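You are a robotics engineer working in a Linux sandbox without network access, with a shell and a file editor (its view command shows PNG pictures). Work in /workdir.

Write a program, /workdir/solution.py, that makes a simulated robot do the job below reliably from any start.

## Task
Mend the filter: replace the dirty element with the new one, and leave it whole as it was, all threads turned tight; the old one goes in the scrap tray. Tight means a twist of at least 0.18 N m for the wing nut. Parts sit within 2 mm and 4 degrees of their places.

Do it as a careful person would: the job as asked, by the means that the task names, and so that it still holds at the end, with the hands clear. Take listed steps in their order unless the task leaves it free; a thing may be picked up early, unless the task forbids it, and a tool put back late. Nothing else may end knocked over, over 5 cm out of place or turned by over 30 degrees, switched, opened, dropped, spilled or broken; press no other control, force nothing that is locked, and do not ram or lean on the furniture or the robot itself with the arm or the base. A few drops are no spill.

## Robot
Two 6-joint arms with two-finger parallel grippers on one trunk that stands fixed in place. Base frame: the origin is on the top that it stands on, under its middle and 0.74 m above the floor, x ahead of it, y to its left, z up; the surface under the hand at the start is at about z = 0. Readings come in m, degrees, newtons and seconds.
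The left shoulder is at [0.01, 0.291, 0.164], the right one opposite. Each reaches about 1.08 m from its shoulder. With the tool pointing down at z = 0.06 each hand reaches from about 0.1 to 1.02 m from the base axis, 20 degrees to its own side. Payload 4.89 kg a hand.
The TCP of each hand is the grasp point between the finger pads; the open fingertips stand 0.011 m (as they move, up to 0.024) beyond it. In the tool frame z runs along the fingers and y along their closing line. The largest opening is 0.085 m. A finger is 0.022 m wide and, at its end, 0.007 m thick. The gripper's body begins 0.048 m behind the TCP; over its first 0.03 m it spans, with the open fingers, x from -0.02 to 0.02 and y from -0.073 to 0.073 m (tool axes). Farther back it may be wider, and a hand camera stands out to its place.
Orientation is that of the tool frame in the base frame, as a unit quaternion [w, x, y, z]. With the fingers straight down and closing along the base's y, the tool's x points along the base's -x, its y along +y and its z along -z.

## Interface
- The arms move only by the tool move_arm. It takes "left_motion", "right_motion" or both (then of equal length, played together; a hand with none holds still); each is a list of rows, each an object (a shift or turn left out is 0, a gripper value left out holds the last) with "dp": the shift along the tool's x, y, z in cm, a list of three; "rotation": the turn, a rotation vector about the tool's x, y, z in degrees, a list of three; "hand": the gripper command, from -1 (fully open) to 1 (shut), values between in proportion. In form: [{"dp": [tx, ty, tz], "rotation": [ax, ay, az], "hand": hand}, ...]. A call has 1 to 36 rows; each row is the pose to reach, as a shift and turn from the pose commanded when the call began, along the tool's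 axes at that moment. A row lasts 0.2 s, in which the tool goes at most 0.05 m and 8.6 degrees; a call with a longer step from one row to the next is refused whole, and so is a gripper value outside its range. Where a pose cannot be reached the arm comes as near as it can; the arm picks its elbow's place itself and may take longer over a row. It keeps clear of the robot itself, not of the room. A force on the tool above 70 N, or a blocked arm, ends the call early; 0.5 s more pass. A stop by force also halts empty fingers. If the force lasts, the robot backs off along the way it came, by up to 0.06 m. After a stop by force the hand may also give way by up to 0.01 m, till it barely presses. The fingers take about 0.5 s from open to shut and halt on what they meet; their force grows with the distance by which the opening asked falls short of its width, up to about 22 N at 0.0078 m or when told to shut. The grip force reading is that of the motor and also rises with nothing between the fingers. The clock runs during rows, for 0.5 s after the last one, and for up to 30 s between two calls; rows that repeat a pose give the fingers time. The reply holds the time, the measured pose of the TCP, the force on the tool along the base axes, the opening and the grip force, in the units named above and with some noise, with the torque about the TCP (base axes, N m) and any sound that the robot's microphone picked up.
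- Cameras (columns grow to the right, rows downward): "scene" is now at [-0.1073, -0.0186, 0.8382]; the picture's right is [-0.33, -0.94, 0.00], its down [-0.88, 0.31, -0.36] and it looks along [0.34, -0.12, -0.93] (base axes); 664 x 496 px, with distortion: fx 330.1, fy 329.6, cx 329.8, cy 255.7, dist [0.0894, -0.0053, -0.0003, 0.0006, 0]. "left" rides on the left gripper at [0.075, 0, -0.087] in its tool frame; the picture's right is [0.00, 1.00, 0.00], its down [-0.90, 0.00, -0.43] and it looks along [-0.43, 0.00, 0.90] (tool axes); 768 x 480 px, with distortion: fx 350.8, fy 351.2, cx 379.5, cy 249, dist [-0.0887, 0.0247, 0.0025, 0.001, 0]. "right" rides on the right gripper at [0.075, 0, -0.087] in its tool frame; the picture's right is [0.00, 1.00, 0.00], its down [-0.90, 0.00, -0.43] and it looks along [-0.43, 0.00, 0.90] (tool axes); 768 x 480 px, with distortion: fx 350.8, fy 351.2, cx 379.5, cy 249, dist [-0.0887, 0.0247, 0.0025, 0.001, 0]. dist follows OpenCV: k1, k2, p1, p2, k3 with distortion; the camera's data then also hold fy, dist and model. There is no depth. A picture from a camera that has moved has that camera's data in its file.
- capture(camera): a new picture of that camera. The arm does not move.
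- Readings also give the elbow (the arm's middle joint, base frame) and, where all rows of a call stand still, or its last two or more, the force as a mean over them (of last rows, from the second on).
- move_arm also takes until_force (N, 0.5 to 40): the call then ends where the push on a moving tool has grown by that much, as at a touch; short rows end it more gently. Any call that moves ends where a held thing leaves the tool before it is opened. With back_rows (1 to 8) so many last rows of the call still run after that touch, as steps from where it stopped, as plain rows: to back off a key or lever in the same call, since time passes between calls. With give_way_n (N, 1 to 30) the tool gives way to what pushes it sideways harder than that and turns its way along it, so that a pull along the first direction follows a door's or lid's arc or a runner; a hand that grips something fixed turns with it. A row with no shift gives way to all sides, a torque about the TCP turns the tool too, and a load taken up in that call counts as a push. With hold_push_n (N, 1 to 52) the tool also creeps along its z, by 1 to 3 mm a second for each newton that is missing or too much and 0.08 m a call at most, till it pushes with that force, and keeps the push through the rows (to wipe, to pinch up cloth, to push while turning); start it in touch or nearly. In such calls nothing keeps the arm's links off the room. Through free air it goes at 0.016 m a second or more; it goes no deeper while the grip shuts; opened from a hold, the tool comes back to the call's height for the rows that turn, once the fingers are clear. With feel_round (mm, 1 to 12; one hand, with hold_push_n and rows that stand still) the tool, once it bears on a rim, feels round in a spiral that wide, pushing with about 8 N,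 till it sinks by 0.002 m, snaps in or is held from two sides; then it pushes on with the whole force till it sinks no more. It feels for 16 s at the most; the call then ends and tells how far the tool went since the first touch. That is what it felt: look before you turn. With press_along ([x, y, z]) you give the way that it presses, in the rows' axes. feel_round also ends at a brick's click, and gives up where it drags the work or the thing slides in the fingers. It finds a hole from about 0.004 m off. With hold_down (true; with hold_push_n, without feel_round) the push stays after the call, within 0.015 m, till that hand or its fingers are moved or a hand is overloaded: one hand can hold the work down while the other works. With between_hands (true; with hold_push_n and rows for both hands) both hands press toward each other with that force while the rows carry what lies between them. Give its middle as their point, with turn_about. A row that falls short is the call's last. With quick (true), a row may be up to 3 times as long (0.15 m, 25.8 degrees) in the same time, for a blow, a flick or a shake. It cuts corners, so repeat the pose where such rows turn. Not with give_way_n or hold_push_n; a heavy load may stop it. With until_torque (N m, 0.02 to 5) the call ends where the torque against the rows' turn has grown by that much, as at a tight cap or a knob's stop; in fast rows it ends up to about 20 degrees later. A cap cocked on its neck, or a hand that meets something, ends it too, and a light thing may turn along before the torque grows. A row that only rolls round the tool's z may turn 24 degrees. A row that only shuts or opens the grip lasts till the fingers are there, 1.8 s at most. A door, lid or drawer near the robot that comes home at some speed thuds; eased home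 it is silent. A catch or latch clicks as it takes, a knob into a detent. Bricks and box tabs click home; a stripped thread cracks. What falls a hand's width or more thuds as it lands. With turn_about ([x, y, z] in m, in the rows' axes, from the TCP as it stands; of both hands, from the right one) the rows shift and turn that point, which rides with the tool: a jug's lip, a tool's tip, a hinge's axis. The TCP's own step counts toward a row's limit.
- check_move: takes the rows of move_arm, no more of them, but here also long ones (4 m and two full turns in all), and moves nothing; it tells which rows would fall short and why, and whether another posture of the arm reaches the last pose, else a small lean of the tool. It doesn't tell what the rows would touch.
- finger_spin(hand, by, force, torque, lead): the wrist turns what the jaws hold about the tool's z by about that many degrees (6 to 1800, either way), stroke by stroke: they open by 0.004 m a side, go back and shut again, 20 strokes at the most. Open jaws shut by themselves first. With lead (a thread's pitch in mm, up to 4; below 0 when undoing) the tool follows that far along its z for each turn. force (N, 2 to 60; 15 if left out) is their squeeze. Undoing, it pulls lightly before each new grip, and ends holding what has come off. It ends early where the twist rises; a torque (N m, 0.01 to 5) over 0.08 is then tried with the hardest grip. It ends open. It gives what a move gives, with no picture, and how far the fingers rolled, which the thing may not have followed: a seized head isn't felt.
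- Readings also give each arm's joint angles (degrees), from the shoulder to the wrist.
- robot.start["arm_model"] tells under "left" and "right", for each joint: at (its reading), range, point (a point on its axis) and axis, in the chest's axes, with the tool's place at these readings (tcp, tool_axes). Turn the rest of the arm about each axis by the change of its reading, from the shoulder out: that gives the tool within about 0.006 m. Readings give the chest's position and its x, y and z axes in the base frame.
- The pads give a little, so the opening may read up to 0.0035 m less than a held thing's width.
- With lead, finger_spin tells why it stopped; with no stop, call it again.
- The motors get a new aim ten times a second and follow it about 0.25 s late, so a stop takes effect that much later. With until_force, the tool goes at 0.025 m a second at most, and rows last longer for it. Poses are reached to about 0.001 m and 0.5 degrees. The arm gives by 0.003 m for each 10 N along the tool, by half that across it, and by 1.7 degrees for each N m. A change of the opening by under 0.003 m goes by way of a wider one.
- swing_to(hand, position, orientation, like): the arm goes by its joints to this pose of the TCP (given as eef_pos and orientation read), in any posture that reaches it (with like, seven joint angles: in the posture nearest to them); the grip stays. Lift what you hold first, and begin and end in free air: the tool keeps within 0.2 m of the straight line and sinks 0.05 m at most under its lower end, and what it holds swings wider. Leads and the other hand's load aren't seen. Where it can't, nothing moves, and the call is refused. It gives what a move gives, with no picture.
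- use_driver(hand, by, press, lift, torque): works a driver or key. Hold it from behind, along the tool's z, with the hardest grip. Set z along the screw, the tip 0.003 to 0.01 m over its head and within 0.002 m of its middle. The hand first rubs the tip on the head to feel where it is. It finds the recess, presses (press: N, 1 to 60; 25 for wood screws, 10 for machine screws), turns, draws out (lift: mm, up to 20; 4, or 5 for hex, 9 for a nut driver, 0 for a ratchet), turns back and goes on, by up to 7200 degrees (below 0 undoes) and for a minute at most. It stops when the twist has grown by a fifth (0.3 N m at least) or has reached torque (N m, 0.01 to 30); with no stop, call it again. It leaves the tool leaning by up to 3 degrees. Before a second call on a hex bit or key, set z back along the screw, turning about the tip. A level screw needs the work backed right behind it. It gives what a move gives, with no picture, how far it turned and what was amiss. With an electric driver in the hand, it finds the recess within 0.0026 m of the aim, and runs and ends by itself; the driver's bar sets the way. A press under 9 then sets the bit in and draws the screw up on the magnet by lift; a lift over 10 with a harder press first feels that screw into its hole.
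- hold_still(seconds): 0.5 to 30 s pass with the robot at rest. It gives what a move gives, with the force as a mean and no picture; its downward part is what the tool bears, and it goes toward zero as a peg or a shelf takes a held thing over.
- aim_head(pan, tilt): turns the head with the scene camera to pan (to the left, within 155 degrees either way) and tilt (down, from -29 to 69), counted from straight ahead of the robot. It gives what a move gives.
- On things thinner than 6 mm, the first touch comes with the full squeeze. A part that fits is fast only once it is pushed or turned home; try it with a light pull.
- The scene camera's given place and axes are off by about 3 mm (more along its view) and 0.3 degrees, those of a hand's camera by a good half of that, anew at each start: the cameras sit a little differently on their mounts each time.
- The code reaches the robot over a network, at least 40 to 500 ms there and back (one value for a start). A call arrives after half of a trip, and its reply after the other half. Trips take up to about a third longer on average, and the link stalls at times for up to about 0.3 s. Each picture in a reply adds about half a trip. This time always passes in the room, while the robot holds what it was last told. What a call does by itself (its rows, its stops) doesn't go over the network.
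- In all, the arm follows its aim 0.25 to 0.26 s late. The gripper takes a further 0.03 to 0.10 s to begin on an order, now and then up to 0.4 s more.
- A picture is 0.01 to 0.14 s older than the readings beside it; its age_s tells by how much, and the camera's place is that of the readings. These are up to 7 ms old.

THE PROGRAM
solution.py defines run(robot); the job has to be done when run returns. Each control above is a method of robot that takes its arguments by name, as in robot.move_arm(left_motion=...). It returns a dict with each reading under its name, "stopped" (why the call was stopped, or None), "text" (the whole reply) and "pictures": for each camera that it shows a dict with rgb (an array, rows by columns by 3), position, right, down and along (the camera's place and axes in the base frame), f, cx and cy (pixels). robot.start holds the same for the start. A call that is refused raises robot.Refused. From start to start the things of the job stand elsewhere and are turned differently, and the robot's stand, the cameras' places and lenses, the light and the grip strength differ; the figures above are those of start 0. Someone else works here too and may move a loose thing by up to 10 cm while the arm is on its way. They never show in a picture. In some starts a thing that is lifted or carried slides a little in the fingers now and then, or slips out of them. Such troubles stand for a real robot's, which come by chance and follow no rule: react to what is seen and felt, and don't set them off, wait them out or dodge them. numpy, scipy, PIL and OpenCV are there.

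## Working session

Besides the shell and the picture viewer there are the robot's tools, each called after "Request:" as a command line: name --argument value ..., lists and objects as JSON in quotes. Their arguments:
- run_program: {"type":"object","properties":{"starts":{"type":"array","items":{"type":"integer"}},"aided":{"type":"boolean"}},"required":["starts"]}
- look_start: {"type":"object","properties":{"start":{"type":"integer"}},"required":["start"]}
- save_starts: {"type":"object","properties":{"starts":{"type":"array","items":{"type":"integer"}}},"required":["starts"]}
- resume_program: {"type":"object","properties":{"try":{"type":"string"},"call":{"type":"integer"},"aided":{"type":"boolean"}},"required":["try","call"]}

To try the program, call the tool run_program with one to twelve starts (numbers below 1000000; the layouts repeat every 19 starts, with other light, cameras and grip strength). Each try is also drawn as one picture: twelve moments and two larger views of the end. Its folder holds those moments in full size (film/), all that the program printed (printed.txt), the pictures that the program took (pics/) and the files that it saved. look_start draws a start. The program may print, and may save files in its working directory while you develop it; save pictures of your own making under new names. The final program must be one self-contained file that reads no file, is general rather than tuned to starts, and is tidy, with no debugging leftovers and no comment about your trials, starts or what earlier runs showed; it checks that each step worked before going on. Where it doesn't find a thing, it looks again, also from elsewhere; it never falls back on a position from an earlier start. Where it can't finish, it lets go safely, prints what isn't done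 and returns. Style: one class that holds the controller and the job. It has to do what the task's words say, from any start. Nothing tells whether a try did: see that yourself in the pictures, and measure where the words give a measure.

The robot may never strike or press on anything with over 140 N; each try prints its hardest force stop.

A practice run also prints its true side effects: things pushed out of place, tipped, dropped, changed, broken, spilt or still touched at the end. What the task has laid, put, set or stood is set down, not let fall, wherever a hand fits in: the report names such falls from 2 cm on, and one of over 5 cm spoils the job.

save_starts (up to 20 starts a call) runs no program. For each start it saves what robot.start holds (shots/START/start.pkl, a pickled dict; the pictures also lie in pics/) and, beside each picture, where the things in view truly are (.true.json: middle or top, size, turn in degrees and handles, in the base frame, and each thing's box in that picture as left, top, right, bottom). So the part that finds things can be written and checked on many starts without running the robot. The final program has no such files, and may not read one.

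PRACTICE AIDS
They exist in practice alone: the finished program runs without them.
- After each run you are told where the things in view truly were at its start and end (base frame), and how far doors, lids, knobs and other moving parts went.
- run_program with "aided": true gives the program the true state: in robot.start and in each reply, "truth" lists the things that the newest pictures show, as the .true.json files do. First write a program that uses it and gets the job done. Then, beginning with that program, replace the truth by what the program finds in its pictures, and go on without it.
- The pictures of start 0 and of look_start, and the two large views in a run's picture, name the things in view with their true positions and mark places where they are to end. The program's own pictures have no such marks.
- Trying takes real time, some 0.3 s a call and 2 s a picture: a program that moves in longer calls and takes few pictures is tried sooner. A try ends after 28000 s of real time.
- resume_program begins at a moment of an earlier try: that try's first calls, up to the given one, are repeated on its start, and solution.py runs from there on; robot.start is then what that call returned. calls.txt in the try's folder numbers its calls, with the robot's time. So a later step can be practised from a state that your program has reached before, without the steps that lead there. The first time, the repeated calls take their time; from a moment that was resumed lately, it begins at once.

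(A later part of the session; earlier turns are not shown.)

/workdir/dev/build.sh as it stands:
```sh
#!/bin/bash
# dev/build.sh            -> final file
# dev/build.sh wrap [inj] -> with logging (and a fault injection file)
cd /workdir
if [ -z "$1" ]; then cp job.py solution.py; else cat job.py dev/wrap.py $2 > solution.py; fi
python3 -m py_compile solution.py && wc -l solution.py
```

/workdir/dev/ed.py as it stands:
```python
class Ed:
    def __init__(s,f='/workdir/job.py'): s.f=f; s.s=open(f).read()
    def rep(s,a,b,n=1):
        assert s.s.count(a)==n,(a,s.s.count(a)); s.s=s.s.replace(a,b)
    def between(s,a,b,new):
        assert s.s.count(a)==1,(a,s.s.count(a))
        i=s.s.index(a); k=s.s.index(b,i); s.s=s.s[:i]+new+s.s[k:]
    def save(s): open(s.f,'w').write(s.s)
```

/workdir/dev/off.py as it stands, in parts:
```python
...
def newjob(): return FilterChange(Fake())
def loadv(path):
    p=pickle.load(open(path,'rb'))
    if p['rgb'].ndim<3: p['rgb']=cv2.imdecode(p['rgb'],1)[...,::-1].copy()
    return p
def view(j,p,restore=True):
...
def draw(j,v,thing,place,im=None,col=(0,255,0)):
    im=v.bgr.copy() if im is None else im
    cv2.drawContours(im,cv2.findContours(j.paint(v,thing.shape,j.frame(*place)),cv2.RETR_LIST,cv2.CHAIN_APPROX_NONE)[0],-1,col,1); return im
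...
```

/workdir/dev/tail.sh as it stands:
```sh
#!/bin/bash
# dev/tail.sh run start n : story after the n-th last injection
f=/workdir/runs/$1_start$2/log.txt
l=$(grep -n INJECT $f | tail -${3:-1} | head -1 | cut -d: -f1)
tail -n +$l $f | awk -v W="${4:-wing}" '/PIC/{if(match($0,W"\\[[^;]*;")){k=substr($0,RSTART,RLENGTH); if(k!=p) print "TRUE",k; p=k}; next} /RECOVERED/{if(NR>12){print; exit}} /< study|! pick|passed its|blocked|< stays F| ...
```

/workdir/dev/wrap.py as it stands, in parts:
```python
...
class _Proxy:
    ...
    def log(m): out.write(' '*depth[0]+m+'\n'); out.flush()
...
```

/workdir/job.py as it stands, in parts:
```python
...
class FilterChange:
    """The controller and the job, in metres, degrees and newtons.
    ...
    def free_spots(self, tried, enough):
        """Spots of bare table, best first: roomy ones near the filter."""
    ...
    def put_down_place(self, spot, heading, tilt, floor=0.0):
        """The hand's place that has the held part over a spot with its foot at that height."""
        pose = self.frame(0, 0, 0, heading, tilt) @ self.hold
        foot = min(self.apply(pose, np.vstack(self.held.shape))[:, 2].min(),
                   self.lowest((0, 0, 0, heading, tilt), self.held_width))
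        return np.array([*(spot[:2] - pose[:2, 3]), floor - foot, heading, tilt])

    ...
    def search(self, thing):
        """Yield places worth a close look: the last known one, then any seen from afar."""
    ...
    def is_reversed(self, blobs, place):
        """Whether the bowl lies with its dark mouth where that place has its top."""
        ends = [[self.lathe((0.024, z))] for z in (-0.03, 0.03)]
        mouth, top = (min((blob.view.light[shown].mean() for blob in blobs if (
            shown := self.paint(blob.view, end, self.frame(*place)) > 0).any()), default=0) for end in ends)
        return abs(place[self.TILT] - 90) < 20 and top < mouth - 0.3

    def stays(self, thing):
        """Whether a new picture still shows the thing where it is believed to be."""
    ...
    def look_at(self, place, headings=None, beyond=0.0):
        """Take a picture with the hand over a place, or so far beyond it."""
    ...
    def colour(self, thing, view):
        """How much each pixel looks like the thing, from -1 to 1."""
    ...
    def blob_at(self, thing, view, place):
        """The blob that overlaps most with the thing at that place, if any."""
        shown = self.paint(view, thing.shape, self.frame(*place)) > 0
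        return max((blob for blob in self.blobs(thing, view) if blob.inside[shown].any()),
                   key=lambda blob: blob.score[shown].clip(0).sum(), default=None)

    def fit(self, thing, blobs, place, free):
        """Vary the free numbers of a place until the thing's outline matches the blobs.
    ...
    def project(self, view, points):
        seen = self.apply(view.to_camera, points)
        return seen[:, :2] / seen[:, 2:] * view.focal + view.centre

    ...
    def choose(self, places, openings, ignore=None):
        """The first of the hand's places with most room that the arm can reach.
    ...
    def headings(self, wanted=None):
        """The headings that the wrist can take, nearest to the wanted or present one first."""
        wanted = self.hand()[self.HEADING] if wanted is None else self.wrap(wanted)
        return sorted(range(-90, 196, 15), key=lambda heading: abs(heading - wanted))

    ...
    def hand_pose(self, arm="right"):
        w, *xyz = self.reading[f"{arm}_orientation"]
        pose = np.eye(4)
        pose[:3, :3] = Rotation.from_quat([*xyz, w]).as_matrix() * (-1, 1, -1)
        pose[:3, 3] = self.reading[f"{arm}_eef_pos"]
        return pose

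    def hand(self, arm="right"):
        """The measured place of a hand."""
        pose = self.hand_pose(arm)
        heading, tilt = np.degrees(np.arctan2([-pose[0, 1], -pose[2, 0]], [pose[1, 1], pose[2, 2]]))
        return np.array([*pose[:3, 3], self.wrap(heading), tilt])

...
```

View /workdir/tmp/a.png

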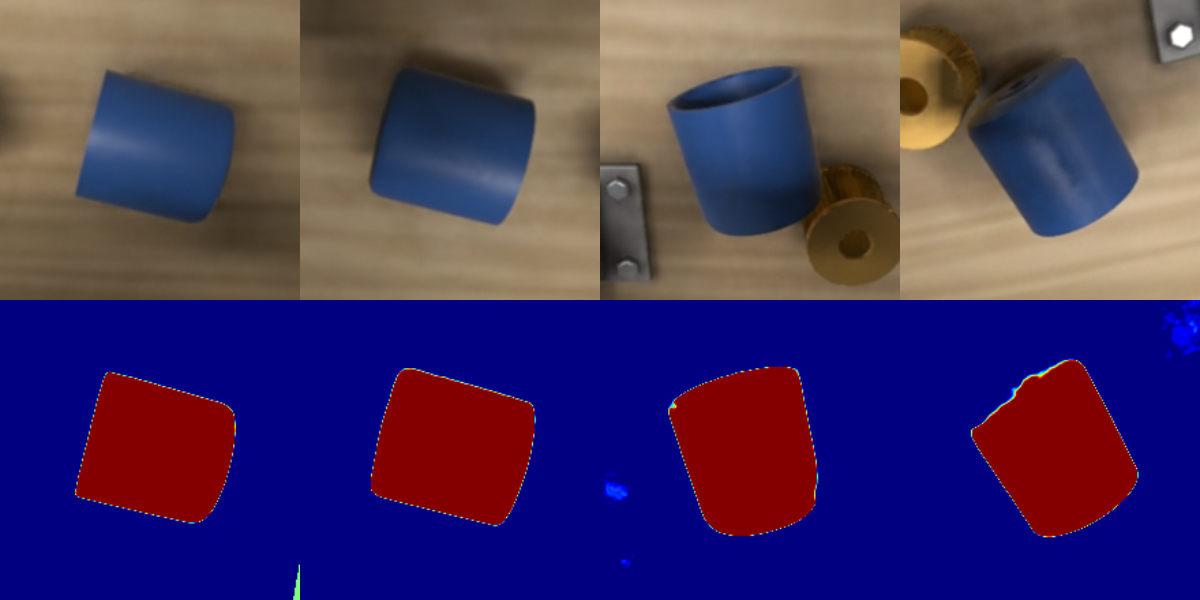

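```bash
cd /workdir && cat > tmp/p.py <<'EOF'
import sys; sys.path.insert(0,'/workdir/dev')
from ed import Ed
e=Ed()
e.rep("if (part is self.new and axis[2] < 0) or (part is self.bowl and self.is_reversed(blobs, place)):","if part is self.new and axis[2] < 0:")
e.between("    def is_reversed(self","    def stays(self","")
e.rep('''            place[3:] = np.degrees(np.arctan2(axis[1], axis[0])), tilt
''','''            place[3:] = np.degrees(np.arctan2(axis[1], axis[0])), tilt
        if part is self.bowl and abs(tilt - 90) < 20:       # only a side view tells its ends apart
            side = self.look_at(place, self.headings((place[self.HEADING] + 120) % 180 - 30))
            return max((self.fit(part, [self.blob_at(part, side, place)], start, [self.X, self.Y, self.HEADING])
                        for start in (place, place + (0, 0, 0, 180, 180 - 2 * tilt))), key=lambda one: one[0])
''')
e.save()
EOF
python3 tmp/p.py; dev/tail.sh 026 14 2 filter | head -64
```

```text
 LOST bowl
TRUE filter[0.251, 0.094, 0.029] y-35 t90;
 < study (0.9512,[0.2520 0.0949 0.0290 55 90]) cpu1.7
 ! pick no room
 ! pick no room
 pick: . #602 [0.2586 0.1012 0.0297 55 0] w0.0742 f0 F[0.0, -0.6, 
 . #607 [0.2572 0.1033 0.0382 55 -0] w0.0578 f28 F[-0.3, 0.1 True
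 > set_aside bowl 180.3 -30
TRUE filter[0.328, 0.307, 0.029] y-15 t90;
 < study (0.9561,[0.3287 0.3089 0.0290 74 90]) cpu1.7
 ! pick no room
 ! pick no room
 pick: . #639 [0.3303 0.3186 0.0303 74 -0] w0.0745 f0 F[-0.2, -0.4 
 . #643 [0.3311 0.3184 0.0367 74 0] w0.0578 f29 F[-0.5, -0.2 True
 > set_aside bowl 180 -30
TRUE filter[0.328, 0.308, 0.029] y-15 t90;
 < study (0.9595,[0.3288 0.3101 0.0290 75 90]) cpu1.5
 ! pick no room
 ! pick no room
 pick: . #672 [0.3303 0.3193 0.0299 75 0] w0.0743 f0 F[0.1, 0.0, - 
 . #676 [0.3312 0.3197 0.0373 75 0] w0.0577 f29 F[-0.2, -0.6 True
 > set_aside bowl 179.9 -30
TRUE filter[0.33, 0.311, 0.029] y-15 t90;
 < study (0.962,[0.3301 0.3124 0.0290 74 90]) cpu1.6
 ! pick no room
 ! pick no room
 pick: . #707 [0.3324 0.3205 0.0302 74 -0] w0.0744 f0 F[-0.6, -0. 
 . #711 [0.3317 0.3221 0.0368 74 -0] w0.0577 f29 F[-0.2, 0. True
 > set_aside bowl 179.9 -30
TRUE filter[0.328, 0.307, 0.029] y-14 t90;
 < study (0.9543,[0.3286 0.3083 0.0290 75 90]) cpu1.7
 ! pick no room
 ! pick no room
 pick: . #743 [0.3320 0.3171 0.0294 76 0] w0.0745 f0 F[0.0, 0.3, 
 . #747 [0.3304 0.3176 0.0376 75 0] w0.0576 f29 F[-0.6, 0.2 True
 > set_aside bowl 179.7 -30
TRUE filter[0.327, 0.312, 0.029] y-15 t90;
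 < study (0.9609,[0.3280 0.3144 0.0290 74 90]) cpu1.6
 ! pick no room
 ! pick no room
 pick: . #778 [0.3310 0.3217 0.0306 75 -0] w0.0745 f0 F[0.1, 0.1, 
 . #783 [0.3289 0.3237 0.0367 75 -0] w0.0577 f28 F[0.5, -0. True
 > set_aside bowl 180.1 -30
TRUE filter[0.314, 0.307, 0.029] y-14 t90;
 < study (0.9601,[0.3142 0.3091 0.0290 76 90]) cpu1.6
 ! pick no room
 ! pick no room
 pick: . #815 [0.3165 0.3187 0.0312 76 -0] w0.0744 f0 F[0.8, -0.2 
 . #819 [0.3173 0.3174 0.0364 77 -0] w0.0576 f28 F[0.7, -0. True
 > set_aside bowl 180.2 -30
 LOST bowl
TRUE filter[0.325, 0.354, 0.03] y-90 t180;
 < study (0.9042,[0.3252 0.3552 0.0300 5 180]) cpu1.6
 pick: . #842 [0.3265 0.3560 0.0226 185 -30] w0.0746 f0 F[0.5, 0. 
 . #846 [0.3260 0.3548 0.0290 185 -30] w0.0634 f27 F[-0.4, True
 > set_aside bowl 359.9 60
TRUE filter[0.2, 0.271, 0.029] y120 t90;
 < study (0.9653,[0.2004 0.2721 0.0290 -151 90]) cpu1.5
 pick: . #878 [0.1918 0.2670 0.0277 29 -30] w0.0742 f0 F[-0.8, 0. 
 . #882 [0.1915 0.2670 0.0381 29 -30] w0.0577 f29 F[0.7, -0 True
 > set_aside bowl 360 60
 LOST bowl
TRUE filter[0.226, 0.291, 0.029] y122 t90;
 < study (0.9639,[0.2260 0.2916 0.0290 -149 90]) cpu1.5
```

```bash
cd /workdir && cat > tmp/p.py <<'EOF'
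import sys; sys.path.insert(0,'/workdir/dev')
from ed import Ed
e=Ed()
e.rep('''            goal = self.choose([self.put_down_place(spot, turn, tilt) for spot in self.free_spots(tried, room)
                                for turn in self.headings(heading)], self.held_width + 0.02)
''','''            spots = self.free_spots(tried, room)
            goal = self.choose([self.put_down_place(spot, turn, tilt) for turn in
                                self.headings(heading) for spot in spots], self.held_width + 0.02)
''')
e.save()
EOF
python3 tmp/p.py; dev/build.sh wrap dev/inj_loop.py
```

```text
1176 solution.py
```

Request:
run_program --starts '[7,12,14,3,9,10]' --aided true

```text
start 7: the program ran to its end; ended at 295 s after 179 calls; force stops 0; side effects: of bowl on the floor; picture: runs/027_start7/film.png
truly, at the start (base frame, m): new element middle [0.163, 0.23, 0.023], turned -46.0 degrees; filter bowl middle [0.235, 0.05, 0.06], turned -90.0 degrees; wing nut middle [0.235, 0.05, 0.101], turned -90.0 degrees; scrap tray top [0.206, -0.136, 0.004], turned -121.0 degrees; leaflet middle [0.5, 0.004, 0.133], turned -75.0 degrees; scrap tray middle [0.206, -0.136, 0.013], turned -121.0 degrees
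truly, at the end (base frame, m): new element middle [0.163, 0.23, 0.023], turned -46.0 degrees; wing nut middle [0.29, 0.241, 0.011], turned -45.0 degrees; dirty element middle [0.235, 0.05, 0.059], turned -90.0 degrees; scrap tray top [0.206, -0.136, 0.004], turned -121.0 degrees
FAIL the bowl is not in sight
{'LOST:bowl': 1, 'is_seated:bowl': 1, 'locate:bowl': 1} pics 20

start 12: the program ran to its end; ended at 1198 s after 843 calls; force stops 0; side effects: none; picture: runs/027_start12/film.png
truly, at the start (base frame, m): new element middle [0.098, 0.125, 0.023], turned 69.0 degrees; filter bowl middle [0.135, 0.0, 0.06], turned -90.0 degrees; wing nut middle [0.135, 0.0, 0.101], turned -90.0 degrees; scrap tray top [0.099, -0.152, 0.004], turned -113.0 degrees; leaflet middle [0.423, -0.112, 0.133], turned -75.0 degrees
truly, at the end (base frame, m): new element middle [0.105, 0.192, 0.023], turned 74.0 degrees; filter bowl middle [0.229, -0.21, 0.03], turned -159.0 degrees; wing nut middle [0.199, 0.151, 0.011], turned -47.0 degrees; dirty element middle [0.135, 0.0, 0.059], turned -89.0 degrees; scrap tray top [0.098, -0.152, 0.004], turned -113.0 degrees; leaflet middle [0.426, -0.12, 0.133], turned -75.0 degrees; scrap tray middle [0.098, -0.152, 0.013], turned -113.0 degrees
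2 8 4 6 {'LOST:bowl': 5, 'is_seated:bowl': 20, 'study:bowl': 20, 'pick:bowl': 5, 'stays:bowl': 1} pics 122

start 14: the program ran to its end; ended at 321 s after 221 calls; force stops 0; side effects: none; picture: runs/027_start14/film.png
truly, at the start (base frame, m): new element middle [0.277, 0.167, 0.023], turned -150.0 degrees; filter bowl middle [0.185, 0.0, 0.06], turned -90.0 degrees; wing nut middle [0.185, 0.0, 0.101], turned -90.0 degrees; scrap tray top [0.217, -0.158, 0.004], turned -77.0 degrees; leaflet middle [0.474, -0.085, 0.133], turned -80.0 degrees; scrap tray middle [0.217, -0.158, 0.013], turned -77.0 degrees
truly, at the end (base frame, m): new element middle [0.277, 0.167, 0.023], turned -150.0 degrees; filter bowl middle [0.075, -0.036, 0.029], turned 151.0 degrees; wing nut middle [0.171, 0.15, 0.011], turned 135.0 degrees; dirty element middle [0.185, 0.0, 0.059], turned -90.0 degrees; scrap tray middle [0.217, -0.159, 0.013], turned -77.0 degrees; leaflet middle [0.474, -0.085, 0.133], turned -80.0 degrees
FAIL the bowl is not in sight
{'LOST:bowl': 1, 'is_seated:bowl': 1, 'locate:bowl': 1} pics 27

start 3: the program ran to its end; ended at 1307 s after 792 calls; force stops 0; side effects: none; picture: runs/027_start3/film.png
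truly, at the start (base frame, m): new element middle [0.217, 0.259, 0.023], turned 114.0 degrees; filter bowl middle [0.235, 0.1, 0.06], turned -90.0 degrees; wing nut middle [0.235, 0.1, 0.101], turned -90.0 degrees; scrap tray top [0.224, -0.038, 0.004], turned -74.0 degrees; leaflet middle [0.525, 0.072, 0.133], turned -86.0 degrees; scrap tray middle [0.224, -0.038, 0.013], turned -74.0 degrees
truly, at the end (base frame, m): new element middle [0.217, 0.259, 0.023], turned 114.0 degrees; filter bowl middle [0.348, 0.031, 0.03], turned 80.0 degrees; wing nut middle [0.423, 0.334, 0.011], turned 126.0 degrees; dirty element middle [0.235, 0.1, 0.059], turned -90.0 degrees; scrap tray top [0.224, -0.038, 0.004], turned -74.0 degrees; leaflet middle [0.526, 0.071, 0.133], turned -87.0 degrees; scrap tray middle [0.224, -0.038, 0.013], turned -74.0 degrees
3 2 4 5 {'LOST:wing nut': 1, 'study:wing nut': 1, 'LOST:bowl': 7, 'put_down': 3, 'is_seated:bowl': 16, 'study:bowl': 16, 'stays:bowl': 2, 'pick:bowl': 2} pics 104

start 9: the program ran to its end; ended at 754 s after 500 calls; force stops 0; side effects: none; picture: runs/027_start9/film.png
truly, at the start (base frame, m): new element middle [0.339, 0.033, 0.023], turned 4.0 degrees; filter bowl middle [0.235, 0.0, 0.06], turned -90.0 degrees; wing nut middle [0.235, 0.0, 0.101], turned -90.0 degrees; scrap tray top [0.276, -0.129, 0.004], turned -78.0 degrees; leaflet middle [0.546, 0.029, 0.133], turned -76.0 degrees
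truly, at the end (base frame, m): new element middle [0.339, 0.033, 0.023], turned 4.0 degrees; filter bowl middle [0.721, 0.255, 0.029], turned -179.0 degrees; wing nut middle [0.22, 0.135, 0.007], turned 36.0 degrees; dirty element middle [0.235, 0.0, 0.059], turned -90.0 degrees; scrap tray top [0.276, -0.129, 0.004], turned -78.0 degrees
10 FAIL the bowl is not in sight
{'LOST:bowl': 3, 'is_seated:bowl': 11, 'study:bowl': 10, 'stays:bowl': 3, 'pick:bowl': 3, 'locate:bowl': 1} pics 72

start 10: the program ran to its end; ended at 1311 s after 821 calls; force stops 0; side effects: none; picture: runs/027_start10/film.png
truly, at the start (base frame, m): new element middle [0.113, 0.194, 0.023], turned -175.0 degrees; filter bowl middle [0.235, 0.1, 0.06], turned -90.0 degrees; wing nut middle [0.235, 0.1, 0.101], turned -90.0 degrees; scrap tray top [0.203, -0.04, 0.004], turned -100.0 degrees; leaflet middle [0.411, 0.227, 0.133], turned -83.0 degrees; scrap tray middle [0.203, -0.04, 0.013], turned -100.0 degrees
truly, at the end (base frame, m): new element middle [0.113, 0.194, 0.023], turned -175.0 degrees; filter bowl middle [0.349, -0.09, 0.03], turned -60.0 degrees; wing nut middle [0.218, 0.301, 0.011], turned -62.0 degrees; dirty element middle [0.235, 0.1, 0.059], turned -90.0 degrees; scrap tray top [0.202, -0.046, 0.004], turned -105.0 degrees; scrap tray middle [0.202, -0.046, 0.013], turned -105.0 degrees; leaflet middle [0.413, 0.228, 0.133], turned -83.0 degrees
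4 3 6 6 {'LOST:bowl': 7, 'is_seated:bowl': 19, 'study:bowl': 19, 'stays:bowl': 3, 'pick:bowl': 3, 'put_down': 2} pics 120
```

```bash
cd /workdir && dev/build.sh wrap; cat > dev/res.py <<'EOF'
import sys,glob,re
for d in sorted(glob.glob('/workdir/runs/%s_start*'%sys.argv[1]),key=lambda s:int(s.split('start')[-1])):
    t=open(d+'/printed.txt').read().strip().replace('\n',' | ')
    try:
        L=open(d+'/log.txt').read(); tw=re.findall(r'< read_twist (\S+)',L)
        t+=' tw '+' '.join('%.2f'%float(x) for x in tw[-5:])
    except Exception: pass
    print(d.split('start')[-1],t[:260])
EOF
```

```text
1146 solution.py
```

Request:
run_program --starts '[100,101,102,103,104,105,106,107,108,109,110,111]' --aided true

```text
start 100: the program ran to its end; ended at 627 s after 415 calls; force stops 0; side effects: none; picture: runs/028_start100/film.png
truly, at the start (base frame, m): new element middle [0.324, 0.066, 0.023], turned 80.0 degrees; filter bowl middle [0.185, 0.1, 0.06], turned -90.0 degrees; wing nut middle [0.185, 0.1, 0.101], turned -90.0 degrees; scrap tray top [0.176, -0.089, 0.004], turned -95.0 degrees; leaflet middle [0.518, 0.017, 0.133], turned -78.0 degrees
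truly, at the end (base frame, m): filter bowl middle [0.184, 0.1, 0.06], turned -90.0 degrees; wing nut middle [0.185, 0.1, 0.101], turned -89.0 degrees; dirty element middle [0.174, -0.089, 0.027], turned 135.0 degrees; scrap tray top [0.176, -0.089, 0.004], turned -95.0 degrees; scrap tray middle [0.176, -0.089, 0.013], turned -95.0 degrees; leaflet middle [0.518, 0.017, 0.133], turned -78.0 degrees
The filter is mended.
{'stays:new element': 1, 'pick:new element': 1} pics 27

start 101: the program ran to its end; ended at 600 s after 426 calls; force stops 0; side effects: none; picture: runs/028_start101/film.png
truly, at the start (base frame, m): new element middle [0.202, 0.126, 0.023], turned 100.0 degrees; filter bowl middle [0.185, 0.0, 0.06], turned -90.0 degrees; wing nut middle [0.185, 0.0, 0.101], turned -90.0 degrees; scrap tray top [0.237, -0.127, 0.004], turned -64.0 degrees; leaflet middle [0.481, 0.027, 0.133], turned -76.0 degrees
truly, at the end (base frame, m): filter bowl middle [0.185, -0.001, 0.06], turned -92.0 degrees; wing nut middle [0.185, 0.0, 0.101], turned -90.0 degrees; dirty element middle [0.231, -0.126, 0.027], turned -90.0 degrees; scrap tray top [0.237, -0.127, 0.004], turned -64.0 degrees; scrap tray middle [0.237, -0.127, 0.013], turned -64.0 degrees; leaflet middle [0.481, 0.027, 0.133], turned -76.0 degrees
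The filter is mended.
{'LOST:bowl': 1} pics 25

start 102: the program ran to its end; ended at 603 s after 439 calls; force stops 0; side effects: none; picture: runs/028_start102/film.png
truly, at the start (base frame, m): new element middle [0.163, 0.23, 0.023], turned -46.0 degrees; filter bowl middle [0.235, 0.05, 0.06], turned -90.0 degrees; wing nut middle [0.235, 0.05, 0.101], turned -90.0 degrees; scrap tray top [0.206, -0.136, 0.004], turned -121.0 degrees; leaflet middle [0.5, 0.004, 0.133], turned -75.0 degrees; scrap tray middle [0.206, -0.136, 0.013], turned -121.0 degrees
truly, at the end (base frame, m): filter bowl middle [0.236, 0.05, 0.06], turned -91.0 degrees; wing nut middle [0.235, 0.05, 0.101], turned -89.0 degrees; dirty element middle [0.201, -0.135, 0.027], turned 134.0 degrees; scrap tray top [0.206, -0.136, 0.004], turned -121.0 degrees; scrap tray middle [0.206, -0.136, 0.013], turned -121.0 degrees; leaflet middle [0.5, 0.004, 0.133], turned -75.0 degrees
The filter is mended.
{'stays:bowl': 1, 'pick:bowl': 1} pics 27

start 103: the program ran to its end; ended at 1153 s after 688 calls; force stops 0; side effects: none; picture: runs/028_start103/film.png
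truly, at the start (base frame, m): new element middle [0.208, 0.178, 0.023], turned 62.0 degrees; filter bowl middle [0.185, 0.0, 0.06], turned -90.0 degrees; wing nut middle [0.185, 0.0, 0.101], turned -90.0 degrees; scrap tray top [0.139, -0.153, 0.004], turned -101.0 degrees; leaflet middle [0.42, -0.086, 0.133], turned -83.0 degrees
truly, at the end (base frame, m): filter bowl middle [0.184, 0.0, 0.06], turned -91.0 degrees; wing nut middle [0.185, 0.0, 0.101], turned -84.0 degrees; dirty element middle [0.134, -0.154, 0.027], turned 117.0 degrees; scrap tray top [0.139, -0.153, 0.004], turned -101.0 degrees; scrap tray middle [0.139, -0.153, 0.013], turned -101.0 degrees; leaflet middle [0.42, -0.086, 0.133], turned -83.0 degrees
The filter is mended.
{'is_seated:new element': 18, 'study:new element': 9} pics 60

start 104: the program ran to its end; ended at 820 s after 455 calls; force stops 0; side effects: none; picture: runs/028_start104/film.png
truly, at the start (base frame, m): new element middle [0.339, 0.033, 0.023], turned 4.0 degrees; filter bowl middle [0.235, 0.0, 0.06], turned -90.0 degrees; wing nut middle [0.235, 0.0, 0.101], turned -90.0 degrees; scrap tray top [0.276, -0.129, 0.004], turned -78.0 degrees; leaflet middle [0.546, 0.029, 0.133], turned -76.0 degrees; scrap tray middle [0.276, -0.129, 0.013], turned -78.0 degrees
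truly, at the end (base frame, m): new element middle [0.235, 0.0, 0.059], turned 4.0 degrees; filter bowl middle [0.235, 0.0, 0.06], turned -86.0 degrees; wing nut middle [0.235, 0.0, 0.101], turned 67.0 degrees; dirty element middle [0.274, -0.128, 0.027], turned 120.0 degrees; scrap tray top [0.276, -0.129, 0.004], turned -78.0 degrees; scrap tray middle [0.276, -0.129, 0.013], turned -78.0 degrees; leaflet middle [0.546, 0.029, 0.133], turned -76.0 degrees
The filter is mended.
{'LOST:wing nut': 1} pics 25

start 105: the program ran to its end; ended at 552 s after 404 calls; force stops 0; side effects: none; picture: runs/028_start105/film.png
truly, at the start (base frame, m): new element middle [0.113, 0.194, 0.023], turned -175.0 degrees; filter bowl middle [0.235, 0.1, 0.06], turned -90.0 degrees; wing nut middle [0.235, 0.1, 0.101], turned -90.0 degrees; scrap tray top [0.203, -0.04, 0.004], turned -100.0 degrees; leaflet middle [0.411, 0.227, 0.133], turned -83.0 degrees
truly, at the end (base frame, m): filter bowl middle [0.236, 0.1, 0.06], turned -91.0 degrees; wing nut middle [0.235, 0.1, 0.101], turned -93.0 degrees; dirty element middle [0.201, -0.044, 0.027], turned 134.0 degrees; scrap tray top [0.203, -0.04, 0.004], turned -100.0 degrees; leaflet middle [0.411, 0.227, 0.133], turned -83.0 degrees; scrap tray middle [0.203, -0.04, 0.013], turned -100.0 degrees
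The filter is mended.
{} pics 24

start 106: the program ran to its end; ended at 655 s after 455 calls; force stops 0; side effects: none; picture: runs/028_start106/film.png
truly, at the start (base frame, m): new element middle [0.268, 0.182, 0.023], turned -146.0 degrees; filter bowl middle [0.235, 0.05, 0.06], turned -90.0 degrees; wing nut middle [0.235, 0.05, 0.101], turned -90.0 degrees; scrap tray top [0.218, -0.092, 0.004], turned -70.0 degrees; leaflet middle [0.533, 0.157, 0.133], turned -91.0 degrees
truly, at the end (base frame, m): filter bowl middle [0.236, 0.05, 0.06], turned -91.0 degrees; wing nut middle [0.235, 0.05, 0.101], turned -98.0 degrees; dirty element middle [0.212, -0.091, 0.027], turned 164.0 degrees; scrap tray top [0.218, -0.092, 0.004], turned -70.0 degrees; scrap tray middle [0.218, -0.092, 0.013], turned -70.0 degrees; leaflet middle [0.533, 0.157, 0.133], turned -91.0 degrees
The filter is mended.
{'is_seated:new element': 2, 'study:new element': 1, 'LOST:wing nut': 1, 'lower_over_stud:wing nut': 1, 'screw_on:wing nut': 1, 'study:wing nut': 1} pics 34

start 107: the program ran to its end; ended at 586 s after 395 calls; force stops 0; side effects: none; picture: runs/028_start107/film.png
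truly, at the start (base frame, m): new element middle [0.098, 0.125, 0.023], turned 69.0 degrees; filter bowl middle [0.135, 0.0, 0.06], turned -90.0 degrees; wing nut middle [0.135, 0.0, 0.101], turned -90.0 degrees; scrap tray top [0.099, -0.152, 0.004], turned -113.0 degrees; leaflet middle [0.424, -0.111, 0.133], turned -75.0 degrees
truly, at the end (base frame, m): filter bowl middle [0.134, 0.0, 0.06], turned -90.0 degrees; wing nut middle [0.135, 0.0, 0.101], turned 92.0 degrees; dirty element middle [0.096, -0.151, 0.027], turned 120.0 degrees; scrap tray top [0.099, -0.152, 0.004], turned -113.0 degrees; scrap tray middle [0.099, -0.152, 0.013], turned -113.0 degrees; leaflet middle [0.424, -0.111, 0.133], turned -75.0 degrees
The filter is mended.
{} pics 24

start 108: the program ran to its end; ended at 631 s after 384 calls; force stops 0; side effects: none; picture: runs/028_start108/film.png
truly, at the start (base frame, m): new element middle [0.217, 0.258, 0.023], turned 115.0 degrees; filter bowl middle [0.185, 0.1, 0.06], turned -90.0 degrees; wing nut middle [0.185, 0.1, 0.101], turned -90.0 degrees; scrap tray top [0.159, -0.117, 0.004], turned -120.0 degrees; leaflet middle [0.483, 0.116, 0.133], turned -110.0 degrees
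truly, at the end (base frame, m): filter bowl middle [0.185, 0.1, 0.06], turned -90.0 degrees; wing nut middle [0.185, 0.1, 0.101], turned -83.0 degrees; dirty element middle [0.153, -0.118, 0.027], turned 135.0 degrees; scrap tray top [0.159, -0.117, 0.004], turned -120.0 degrees; scrap tray middle [0.159, -0.117, 0.013], turned -120.0 degrees; leaflet middle [0.483, 0.116, 0.133], turned -110.0 degrees
The filter is mended.
{} pics 24

start 109: the program ran to its end; ended at 595 s after 423 calls; force stops 0; side effects: none; picture: runs/028_start109/film.png
truly, at the start (base frame, m): new element middle [0.277, 0.167, 0.023], turned -150.0 degrees; filter bowl middle [0.185, 0.0, 0.06], turned -90.0 degrees; wing nut middle [0.185, 0.0, 0.101], turned -90.0 degrees; scrap tray top [0.217, -0.158, 0.004], turned -77.0 degrees; leaflet middle [0.474, -0.085, 0.133], turned -80.0 degrees
truly, at the end (base frame, m): filter bowl middle [0.185, 0.0, 0.06], turned -86.0 degrees; wing nut middle [0.185, 0.0, 0.101], turned -90.0 degrees; dirty element middle [0.214, -0.159, 0.027], turned 165.0 degrees; scrap tray top [0.217, -0.158, 0.004], turned -77.0 degrees; scrap tray middle [0.217, -0.158, 0.013], turned -77.0 degrees; leaflet middle [0.474, -0.085, 0.133], turned -80.0 degrees
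The filter is mended.
{'stays:wing nut': 1, 'pick:wing nut': 1, 'study:wing nut': 1} pics 29

start 110: the program ran to its end; ended at 702 s after 458 calls; force stops 0; side effects: none; picture: runs/028_start110/film.png
truly, at the start (base frame, m): new element middle [0.343, 0.133, 0.023], turned -96.0 degrees; filter bowl middle [0.235, 0.1, 0.06], turned -90.0 degrees; wing nut middle [0.235, 0.1, 0.101], turned -90.0 degrees; scrap tray top [0.279, -0.033, 0.004], turned -68.0 degrees; leaflet middle [0.565, 0.046, 0.133], turned -85.0 degrees; scrap tray middle [0.279, -0.033, 0.013], turned -68.0 degrees
truly, at the end (base frame, m): new element middle [0.235, 0.1, 0.059], turned -96.0 degrees; filter bowl middle [0.234, 0.1, 0.06], turned -91.0 degrees; wing nut middle [0.235, 0.1, 0.101], turned 85.0 degrees; dirty element middle [0.277, -0.035, 0.027], turned 135.0 degrees; scrap tray top [0.279, -0.033, 0.004], turned -68.0 degrees; scrap tray middle [0.279, -0.033, 0.013], turned -68.0 degrees; leaflet middle [0.565, 0.046, 0.133], turned -85.0 degrees
The filter is mended.
{'LOST:wing nut': 2, 'put_down': 1, 'study:wing nut': 1} pics 30

start 111: the program ran to its end; ended at 792 s after 518 calls; force stops 0; side effects: none; picture: runs/028_start111/film.png
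truly, at the start (base frame, m): new element middle [0.104, 0.133, 0.023], turned -69.0 degrees; filter bowl middle [0.235, 0.05, 0.06], turned -90.0 degrees; wing nut middle [0.235, 0.05, 0.101], turned -90.0 degrees; scrap tray top [0.317, -0.126, 0.004], turned -66.0 degrees; leaflet middle [0.561, 0.061, 0.133], turned -89.0 degrees; scrap tray middle [0.317, -0.126, 0.013], turned -66.0 degrees
truly, at the end (base frame, m): new element middle [0.235, 0.05, 0.059], turned -64.0 degrees; filter bowl middle [0.322, 0.179, 0.03], turned -90.0 degrees; wing nut middle [0.38, 0.06, 0.011], turned -45.0 degrees; dirty element middle [0.31, -0.124, 0.027], turned 124.0 degrees; scrap tray top [0.317, -0.126, 0.004], turned -66.0 degrees; scrap tray middle [0.317, -0.126, 0.013], turned -66.0 degrees; leaflet middle [0.561, 0.061, 0.133], turned -89.0 degrees
Stopped: the new element could not be put in its place. Not done: fit the new element, fit the bowl, tighten the wing nut, check the result.
{'stays:new element': 1, 'pick:new element': 1, 'is_seated:new element': 21, 'study:new element': 10} pics 55
```

```bash
cd /workdir && python3 dev/res.py 028; for s in 103 106 111; do grep -A4 "> is_seated new" runs/028_start$s/log.txt | grep "PIC\|fit " | head -4 | cut -c1-100; done; grep -h -A5 "> is_seated new" runs/028_start{100,101,102,104,105,107,108,109,110}/log.txt | grep "fit new"
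```

```text
100 The filter is mended. | {'stays:new element': 1, 'pick:new element': 1} pics 27 tw -0.04 0.09 0.12 0.20 0.31
101 The filter is mended. | {'LOST:bowl': 1} pics 25 tw 0.12 0.20 0.23 0.23 0.29
102 The filter is mended. | {'stays:bowl': 1, 'pick:bowl': 1} pics 27 tw 0.11 0.21 0.21 0.22 0.25
103 The filter is mended. | {'is_seated:new element': 18, 'study:new element': 9} pics 60 tw 0.13 0.18 0.22 0.24 0.26
104 The filter is mended. | {'LOST:wing nut': 1} pics 25 tw 0.25 0.28 0.26 0.28 0.32
105 The filter is mended. | {} pics 24 tw 0.10 0.16 0.25 0.26 0.34
106 The filter is mended. | {'is_seated:new element': 2, 'study:new element': 1, 'LOST:wing nut': 1, 'lower_over_stud:wing nut': 1, 'screw_on:wing nut': 1, 'study:wing nut': 1} pics 34 tw 0.08 0.13 0.20 0.26 0.30
107 The filter is mended. | {} pics 24 tw 0.13 0.21 0.28 0.27 0.29
108 The filter is mended. | {} pics 24 tw 0.05 -0.04 0.11 0.15 0.39
109 The filter is mended. | {'stays:wing nut': 1, 'pick:wing nut': 1, 'study:wing nut': 1} pics 29 tw -0.03 0.07 0.12 0.18 0.29
110 The filter is mended. | {'LOST:wing nut': 2, 'put_down': 1, 'study:wing nut': 1} pics 30 tw 0.02 -0.04 0.08 0.17 0.35
111 Stopped: the new element could not be put in its place. Not done: fit the new element, fit the bowl, tighten the wing nut, check the result. | {'stays:new element': 1, 'pick:new element': 1, 'is_seated:new element': 21, 'study:new element': 10} pics 55 tw 
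   PIC 14 right new[0.185, 0.0, 0.059] y62 t0; filter[0.261, -0.27, 0.03] y-93 t0; wing[0.171, 0.27,
   fit new element q0.97 [0.1850 0.0001 0.0543 0 0]
   PIC 15 right new[0.185, 0.0, 0.059] y62 t0; filter[0.261, -0.27, 0.03] y-93 t0; wing[0.171, 0.27,
   fit new element q0.97 [0.1850 0.0001 0.0543 0 0]
   PIC 14 right new[0.235, 0.05, 0.059] y-145 t0; filter[0.35, -0.031, 0.03] y-91 t0; wing[0.141, 0.
   fit new element q0.96 [0.2351 0.0500 0.0543 0 0]
   PIC 15 right new[0.235, 0.05, 0.059] y-145 t0; filter[0.35, -0.031, 0.03] y-91 t0; wing[0.141, 0.
   fit new element q0.96 [0.2351 0.0500 0.0543 0 0]
   PIC 15 right new[0.235, 0.05, 0.059] y-69 t0; filter[0.322, 0.179, 0.03] y-90 t0; wing[0.38, 0.06
   fit new element q0.93 [0.2350 0.0501 0.0520 0 0]
   PIC 16 right new[0.235, 0.05, 0.059] y-69 t0; filter[0.322, 0.179, 0.03] y-90 t0; wing[0.38, 0.06
   fit new element q0.93 [0.2350 0.0501 0.0519 0 0]
   fit new element q0.93 [0.1850 0.1000 0.0590 0 0]
   fit new element q0.94 [0.1850 0.0000 0.0570 0 0]
   fit new element q0.95 [0.2352 0.0499 0.0575 0 0]
   fit new element q0.93 [0.2350 0.0000 0.0575 0 0]
   fit new element q0.94 [0.2349 0.1000 0.0570 0 0]
   fit new element q0.94 [0.1350 0.0001 0.0568 0 0]
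   fit new element q0.95 [0.1850 0.1000 0.0562 0 0]
   fit new element q0.94 [0.1850 -0.0000 0.0552 0 0]
   fit new element q0.93 [0.2350 0.1000 0.0574 0 0]
```

```bash
cd /workdir && cat > dev/t11.py <<'EOF'
from off import *
rows=[]; name=sys.argv[1]
for f in sys.argv[2:]:
    j=newjob(); p=loadv(f); v=view(j,p); t=getattr(j,name)
    seat=np.array([*j.base.place[:2],t.seat+t.half[2],0,0]); c=j.project(v,[seat[:3]])[0].astype(int)
    q,pl=j.fit(t,[j.blob_at(t,v,seat)],seat,[2]); print(f,round(q,3),pl)
    sc=j.colour(t,v); x0,y0=max(c[0]-90,0),max(c[1]-90,0)
    cr=lambda im: cv2.resize(im[y0:y0+180,x0:x0+180],(360,360))
    rows.append(np.vstack([cr(v.bgr),cr(draw(j,v,t,seat,cv2.applyColorMap(np.uint8((sc*v.known+1)*127),cv2.COLORMAP_JET)))]))
cv2.imwrite('tmp/a.png',np.hstack(rows))
EOF
python3 dev/t11.py new runs/028_start103/v014.pkl runs/028_start106/v014.pkl runs/028_start111/v015.pkl runs/028_start107/v014.pkl
```

```text
runs/028_start103/v014.pkl 0.973 [0.185  0.0001 0.0543 0.     0.    ]
runs/028_start106/v014.pkl 0.956 [0.2351 0.05   0.0543 0.     0.    ]
runs/028_start111/v015.pkl 0.934 [0.235  0.0501 0.052  0.     0.    ]
runs/028_start107/v014.pkl 0.939 [0.135  0.0001 0.0568 0.     0.    ]
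```

View /workdir/tmp/a.png

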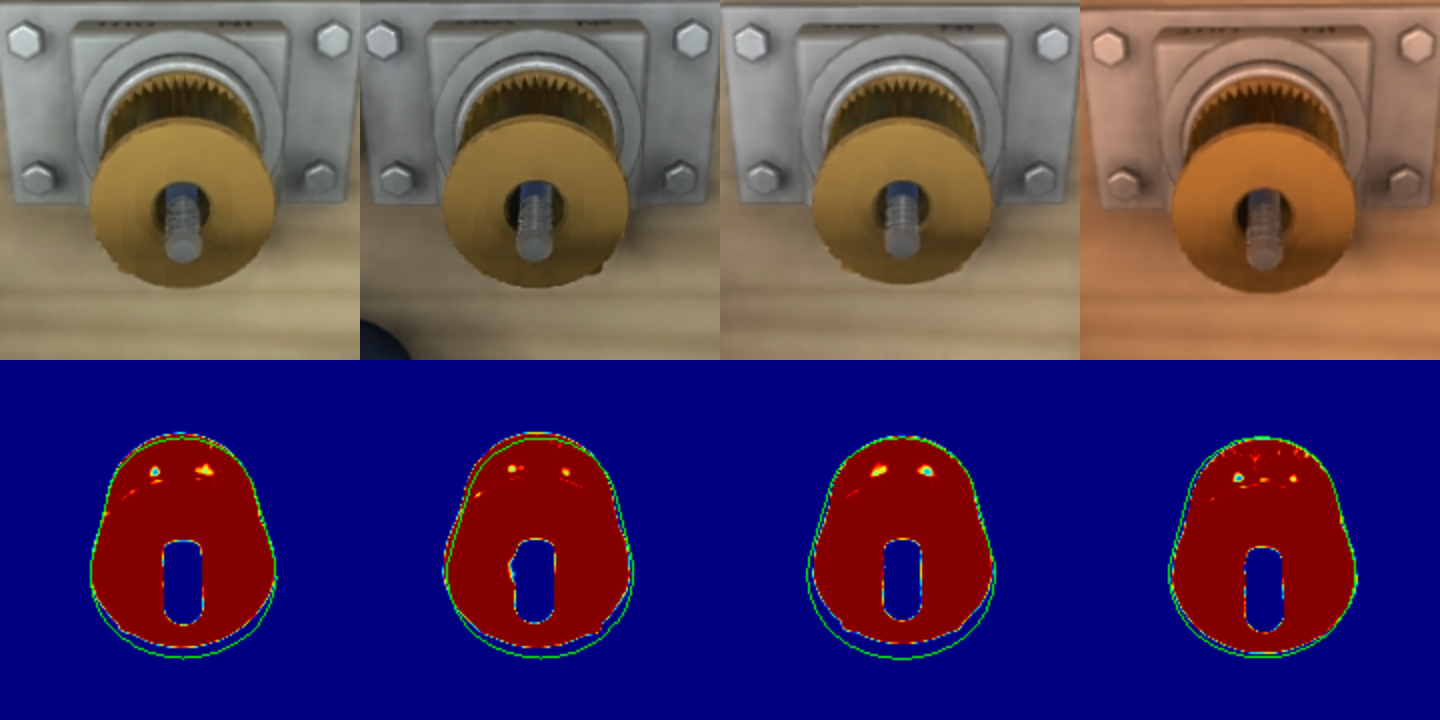

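```bash
cd /workdir && cat > dev/t12.py <<'EOF'
from off import *
import re
for d in sorted(glob.glob('runs/028_start*'))+sorted(glob.glob('runs/013_start*')):
    L=open(d+'/log.txt').read()
    g=lambda n:(re.findall(r'> is_seated %s.*?fit \w+[^\n]*? q\S+ \[\S+ \S+ (\S+)'%n,L,re.S) or [None])
    j=newjob(); ps=[loadv(d+'/v%03d.pkl'%k) for k in range(1,7)]
    ks=[k for k,p in enumerate(ps) if p['camera']=='right' and abs(abs(newjob().hand.__func__(type('o',(),{'hand_pose':lambda s,a='right':FilterChange.hand_pose(type('q',(),{'reading':p['state']})()),'wrap':staticmethod(FilterChange.wrap)})())[3])-90)<3][:2]
    out=[]
    for k in ks:
        v=view(j,ps[k]); pl=np.array([*j.bowl.place[:2],0.06,0,0]); b=j.blob_at(j.bowl,v,pl); q,pl=j.fit(j.bowl,[b],pl,[0,1,2]); out.append('%.4f q%.3f'%(pl[2]-0.06,q))
    n,b=g('new')[0],g('bowl')[-1]
    print(d[5:],out,'new',n and round(float(n)-0.0585,4),'bowl',b and round(float(b)-0.06,4),loadv(d+'/v008.pkl')['shift'])
EOF
python3 dev/t12.py
```

```text
028_start100 ['0.0036 q0.967', '0.0010 q0.973'] new 0.0005 bowl 0.0006 [-0.0007 -0.0016 -0.0008]
028_start101 ['0.0032 q0.969', '0.0018 q0.973'] new -0.0015 bowl 0.0015 [-0.0009 -0.002  -0.001 ]
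028_start102 ['0.0040 q0.971', '0.0022 q0.975'] new -0.001 bowl 0.0022 [ 0.0014 -0.0006 -0.0003]
028_start103 ['0.0021 q0.970', '0.0008 q0.975'] new -0.0042 bowl -0.0031 [-0.001  -0.0009 -0.0004]
028_start104 ['0.0011 q0.971', '0.0003 q0.972'] new -0.001 bowl 0.0006 [-0.0027 -0.0018 -0.0009]
028_start105 ['0.0018 q0.968', '0.0011 q0.974'] new -0.0015 bowl 0.002 [ 0.0022 -0.0014 -0.0007]
028_start106 ['0.0038 q0.970', '0.0020 q0.974'] new -0.0042 bowl 0.0002 [ 0.0025 -0.0004 -0.0002]
028_start107 ['0.0018 q0.970', '0.0004 q0.976'] new -0.0017 bowl -0.0011 [ 0.0007 -0.0021 -0.001 ]
028_start108 ['0.0040 q0.969', '0.0025 q0.974'] new -0.0023 bowl 0.0009 [ 0.0003 -0.0024 -0.0011]
028_start109 ['0.0011 q0.970', '-0.0007 q0.975'] new -0.0033 bowl -0.0025 [0.0006 0.0017 0.0008]
028_start110 ['0.0018 q0.968', '-0.0003 q0.968'] new -0.0011 bowl 0.0003 [-0.0007 -0.0019 -0.0009]
028_start111 ['-0.0037 q0.970', '-0.0057 q0.975'] new -0.0065 bowl None [0.0011 0.0017 0.0008]
013_start0 ['0.0005 q0.969', '-0.0019 q0.975'] new None bowl None [ 0.0007 -0.0006 -0.0003]
013_start1 ['0.0028 q0.970', '0.0015 q0.976'] new None bowl None [-0.0002 -0.0014 -0.0007]
013_start10 ['0.0065 q0.970', '0.0065 q0.975'] new None bowl None [0.0007 0.0012 0.0006]
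013_start12 ['0.0026 q0.970', '0.0008 q0.975'] new None bowl None [-0.0001 -0.0023 -0.0011]
013_start13 ['0.0009 q0.967', '-0.0020 q0.972'] new None bowl None [-0.002  -0.0027 -0.0013]
013_start14 ['0.0041 q0.972', '0.0023 q0.976'] new None bowl None [-0.      0.0001  0.0001]
013_start15 ['0.0031 q0.967', '0.0011 q0.972'] new None bowl None [-0.     -0.0038 -0.0018]
013_start2 ['0.0044 q0.967', '0.0022 q0.976'] new None bowl None [ 0.0013 -0.0018 -0.0008]
013_start3 ['0.0031 q0.968', '0.0013 q0.973'] new None bowl None [0.0012 0.0007 0.0003]
013_start4 ['0.0043 q0.969', '0.0027 q0.975'] new None bowl None [-0.0003 -0.003  -0.0014]
013_start7 ['0.0062 q0.971', '0.0043 q0.975'] new None bowl None [ 0.0001 -0.0021 -0.001 ]
013_start9 ['0.0068 q0.968', '0.0048 q0.973'] new None bowl None [ 0.0004 -0.002  -0.0009]
```

```bash
cd /workdir && python3 - <<'EOF'
import glob,re,collections
C=collections.defaultdict(set)
for f in sorted(glob.glob('runs/0*/log.txt')):
    t=open(f).read(); m=re.search(r'filter\[([\d.]+), ([\d.-]+), 0.06\]',t)
    if not m: continue
    bx,by=float(m.group(1)),float(m.group(2))
    for n,x,y,z,tl in re.findall(r'(new|filter)\[([\d.-]+), ([\d.-]+), ([\d.]+)\] y-?\d+ t(\d+)',t):
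        dx,dy=float(x)-bx,float(y)-by
        if abs(dx)<0.02 and abs(dy)<0.02: C[n,z,tl,round(max(abs(dx),abs(dy))*1000)].add(f[5:-8])
for k in sorted(C): print(k,len(C[k]),sorted(C[k])[:3])
EOF
```

```text
('filter', '0.06', '0', 0) 83 ['009_start12', '010_start0', '010_start12']
('filter', '0.06', '0', 1) 15 ['010_start0', '014_start1', '014_start2']
('filter', '0.075', '13', 3) 1 ['011_start1']
('filter', '0.075', '15', 4) 1 ['019_start0']
('filter', '0.075', '15', 5) 1 ['019_start0']
('filter', '0.075', '16', 4) 1 ['019_start0']
('filter', '0.076', '11', 2) 1 ['011_start10']
('new', '0.059', '0', 0) 19 ['010_start0', '010_start12', '010_start9']
('new', '0.059', '180', 0) 1 ['014_start4']
```

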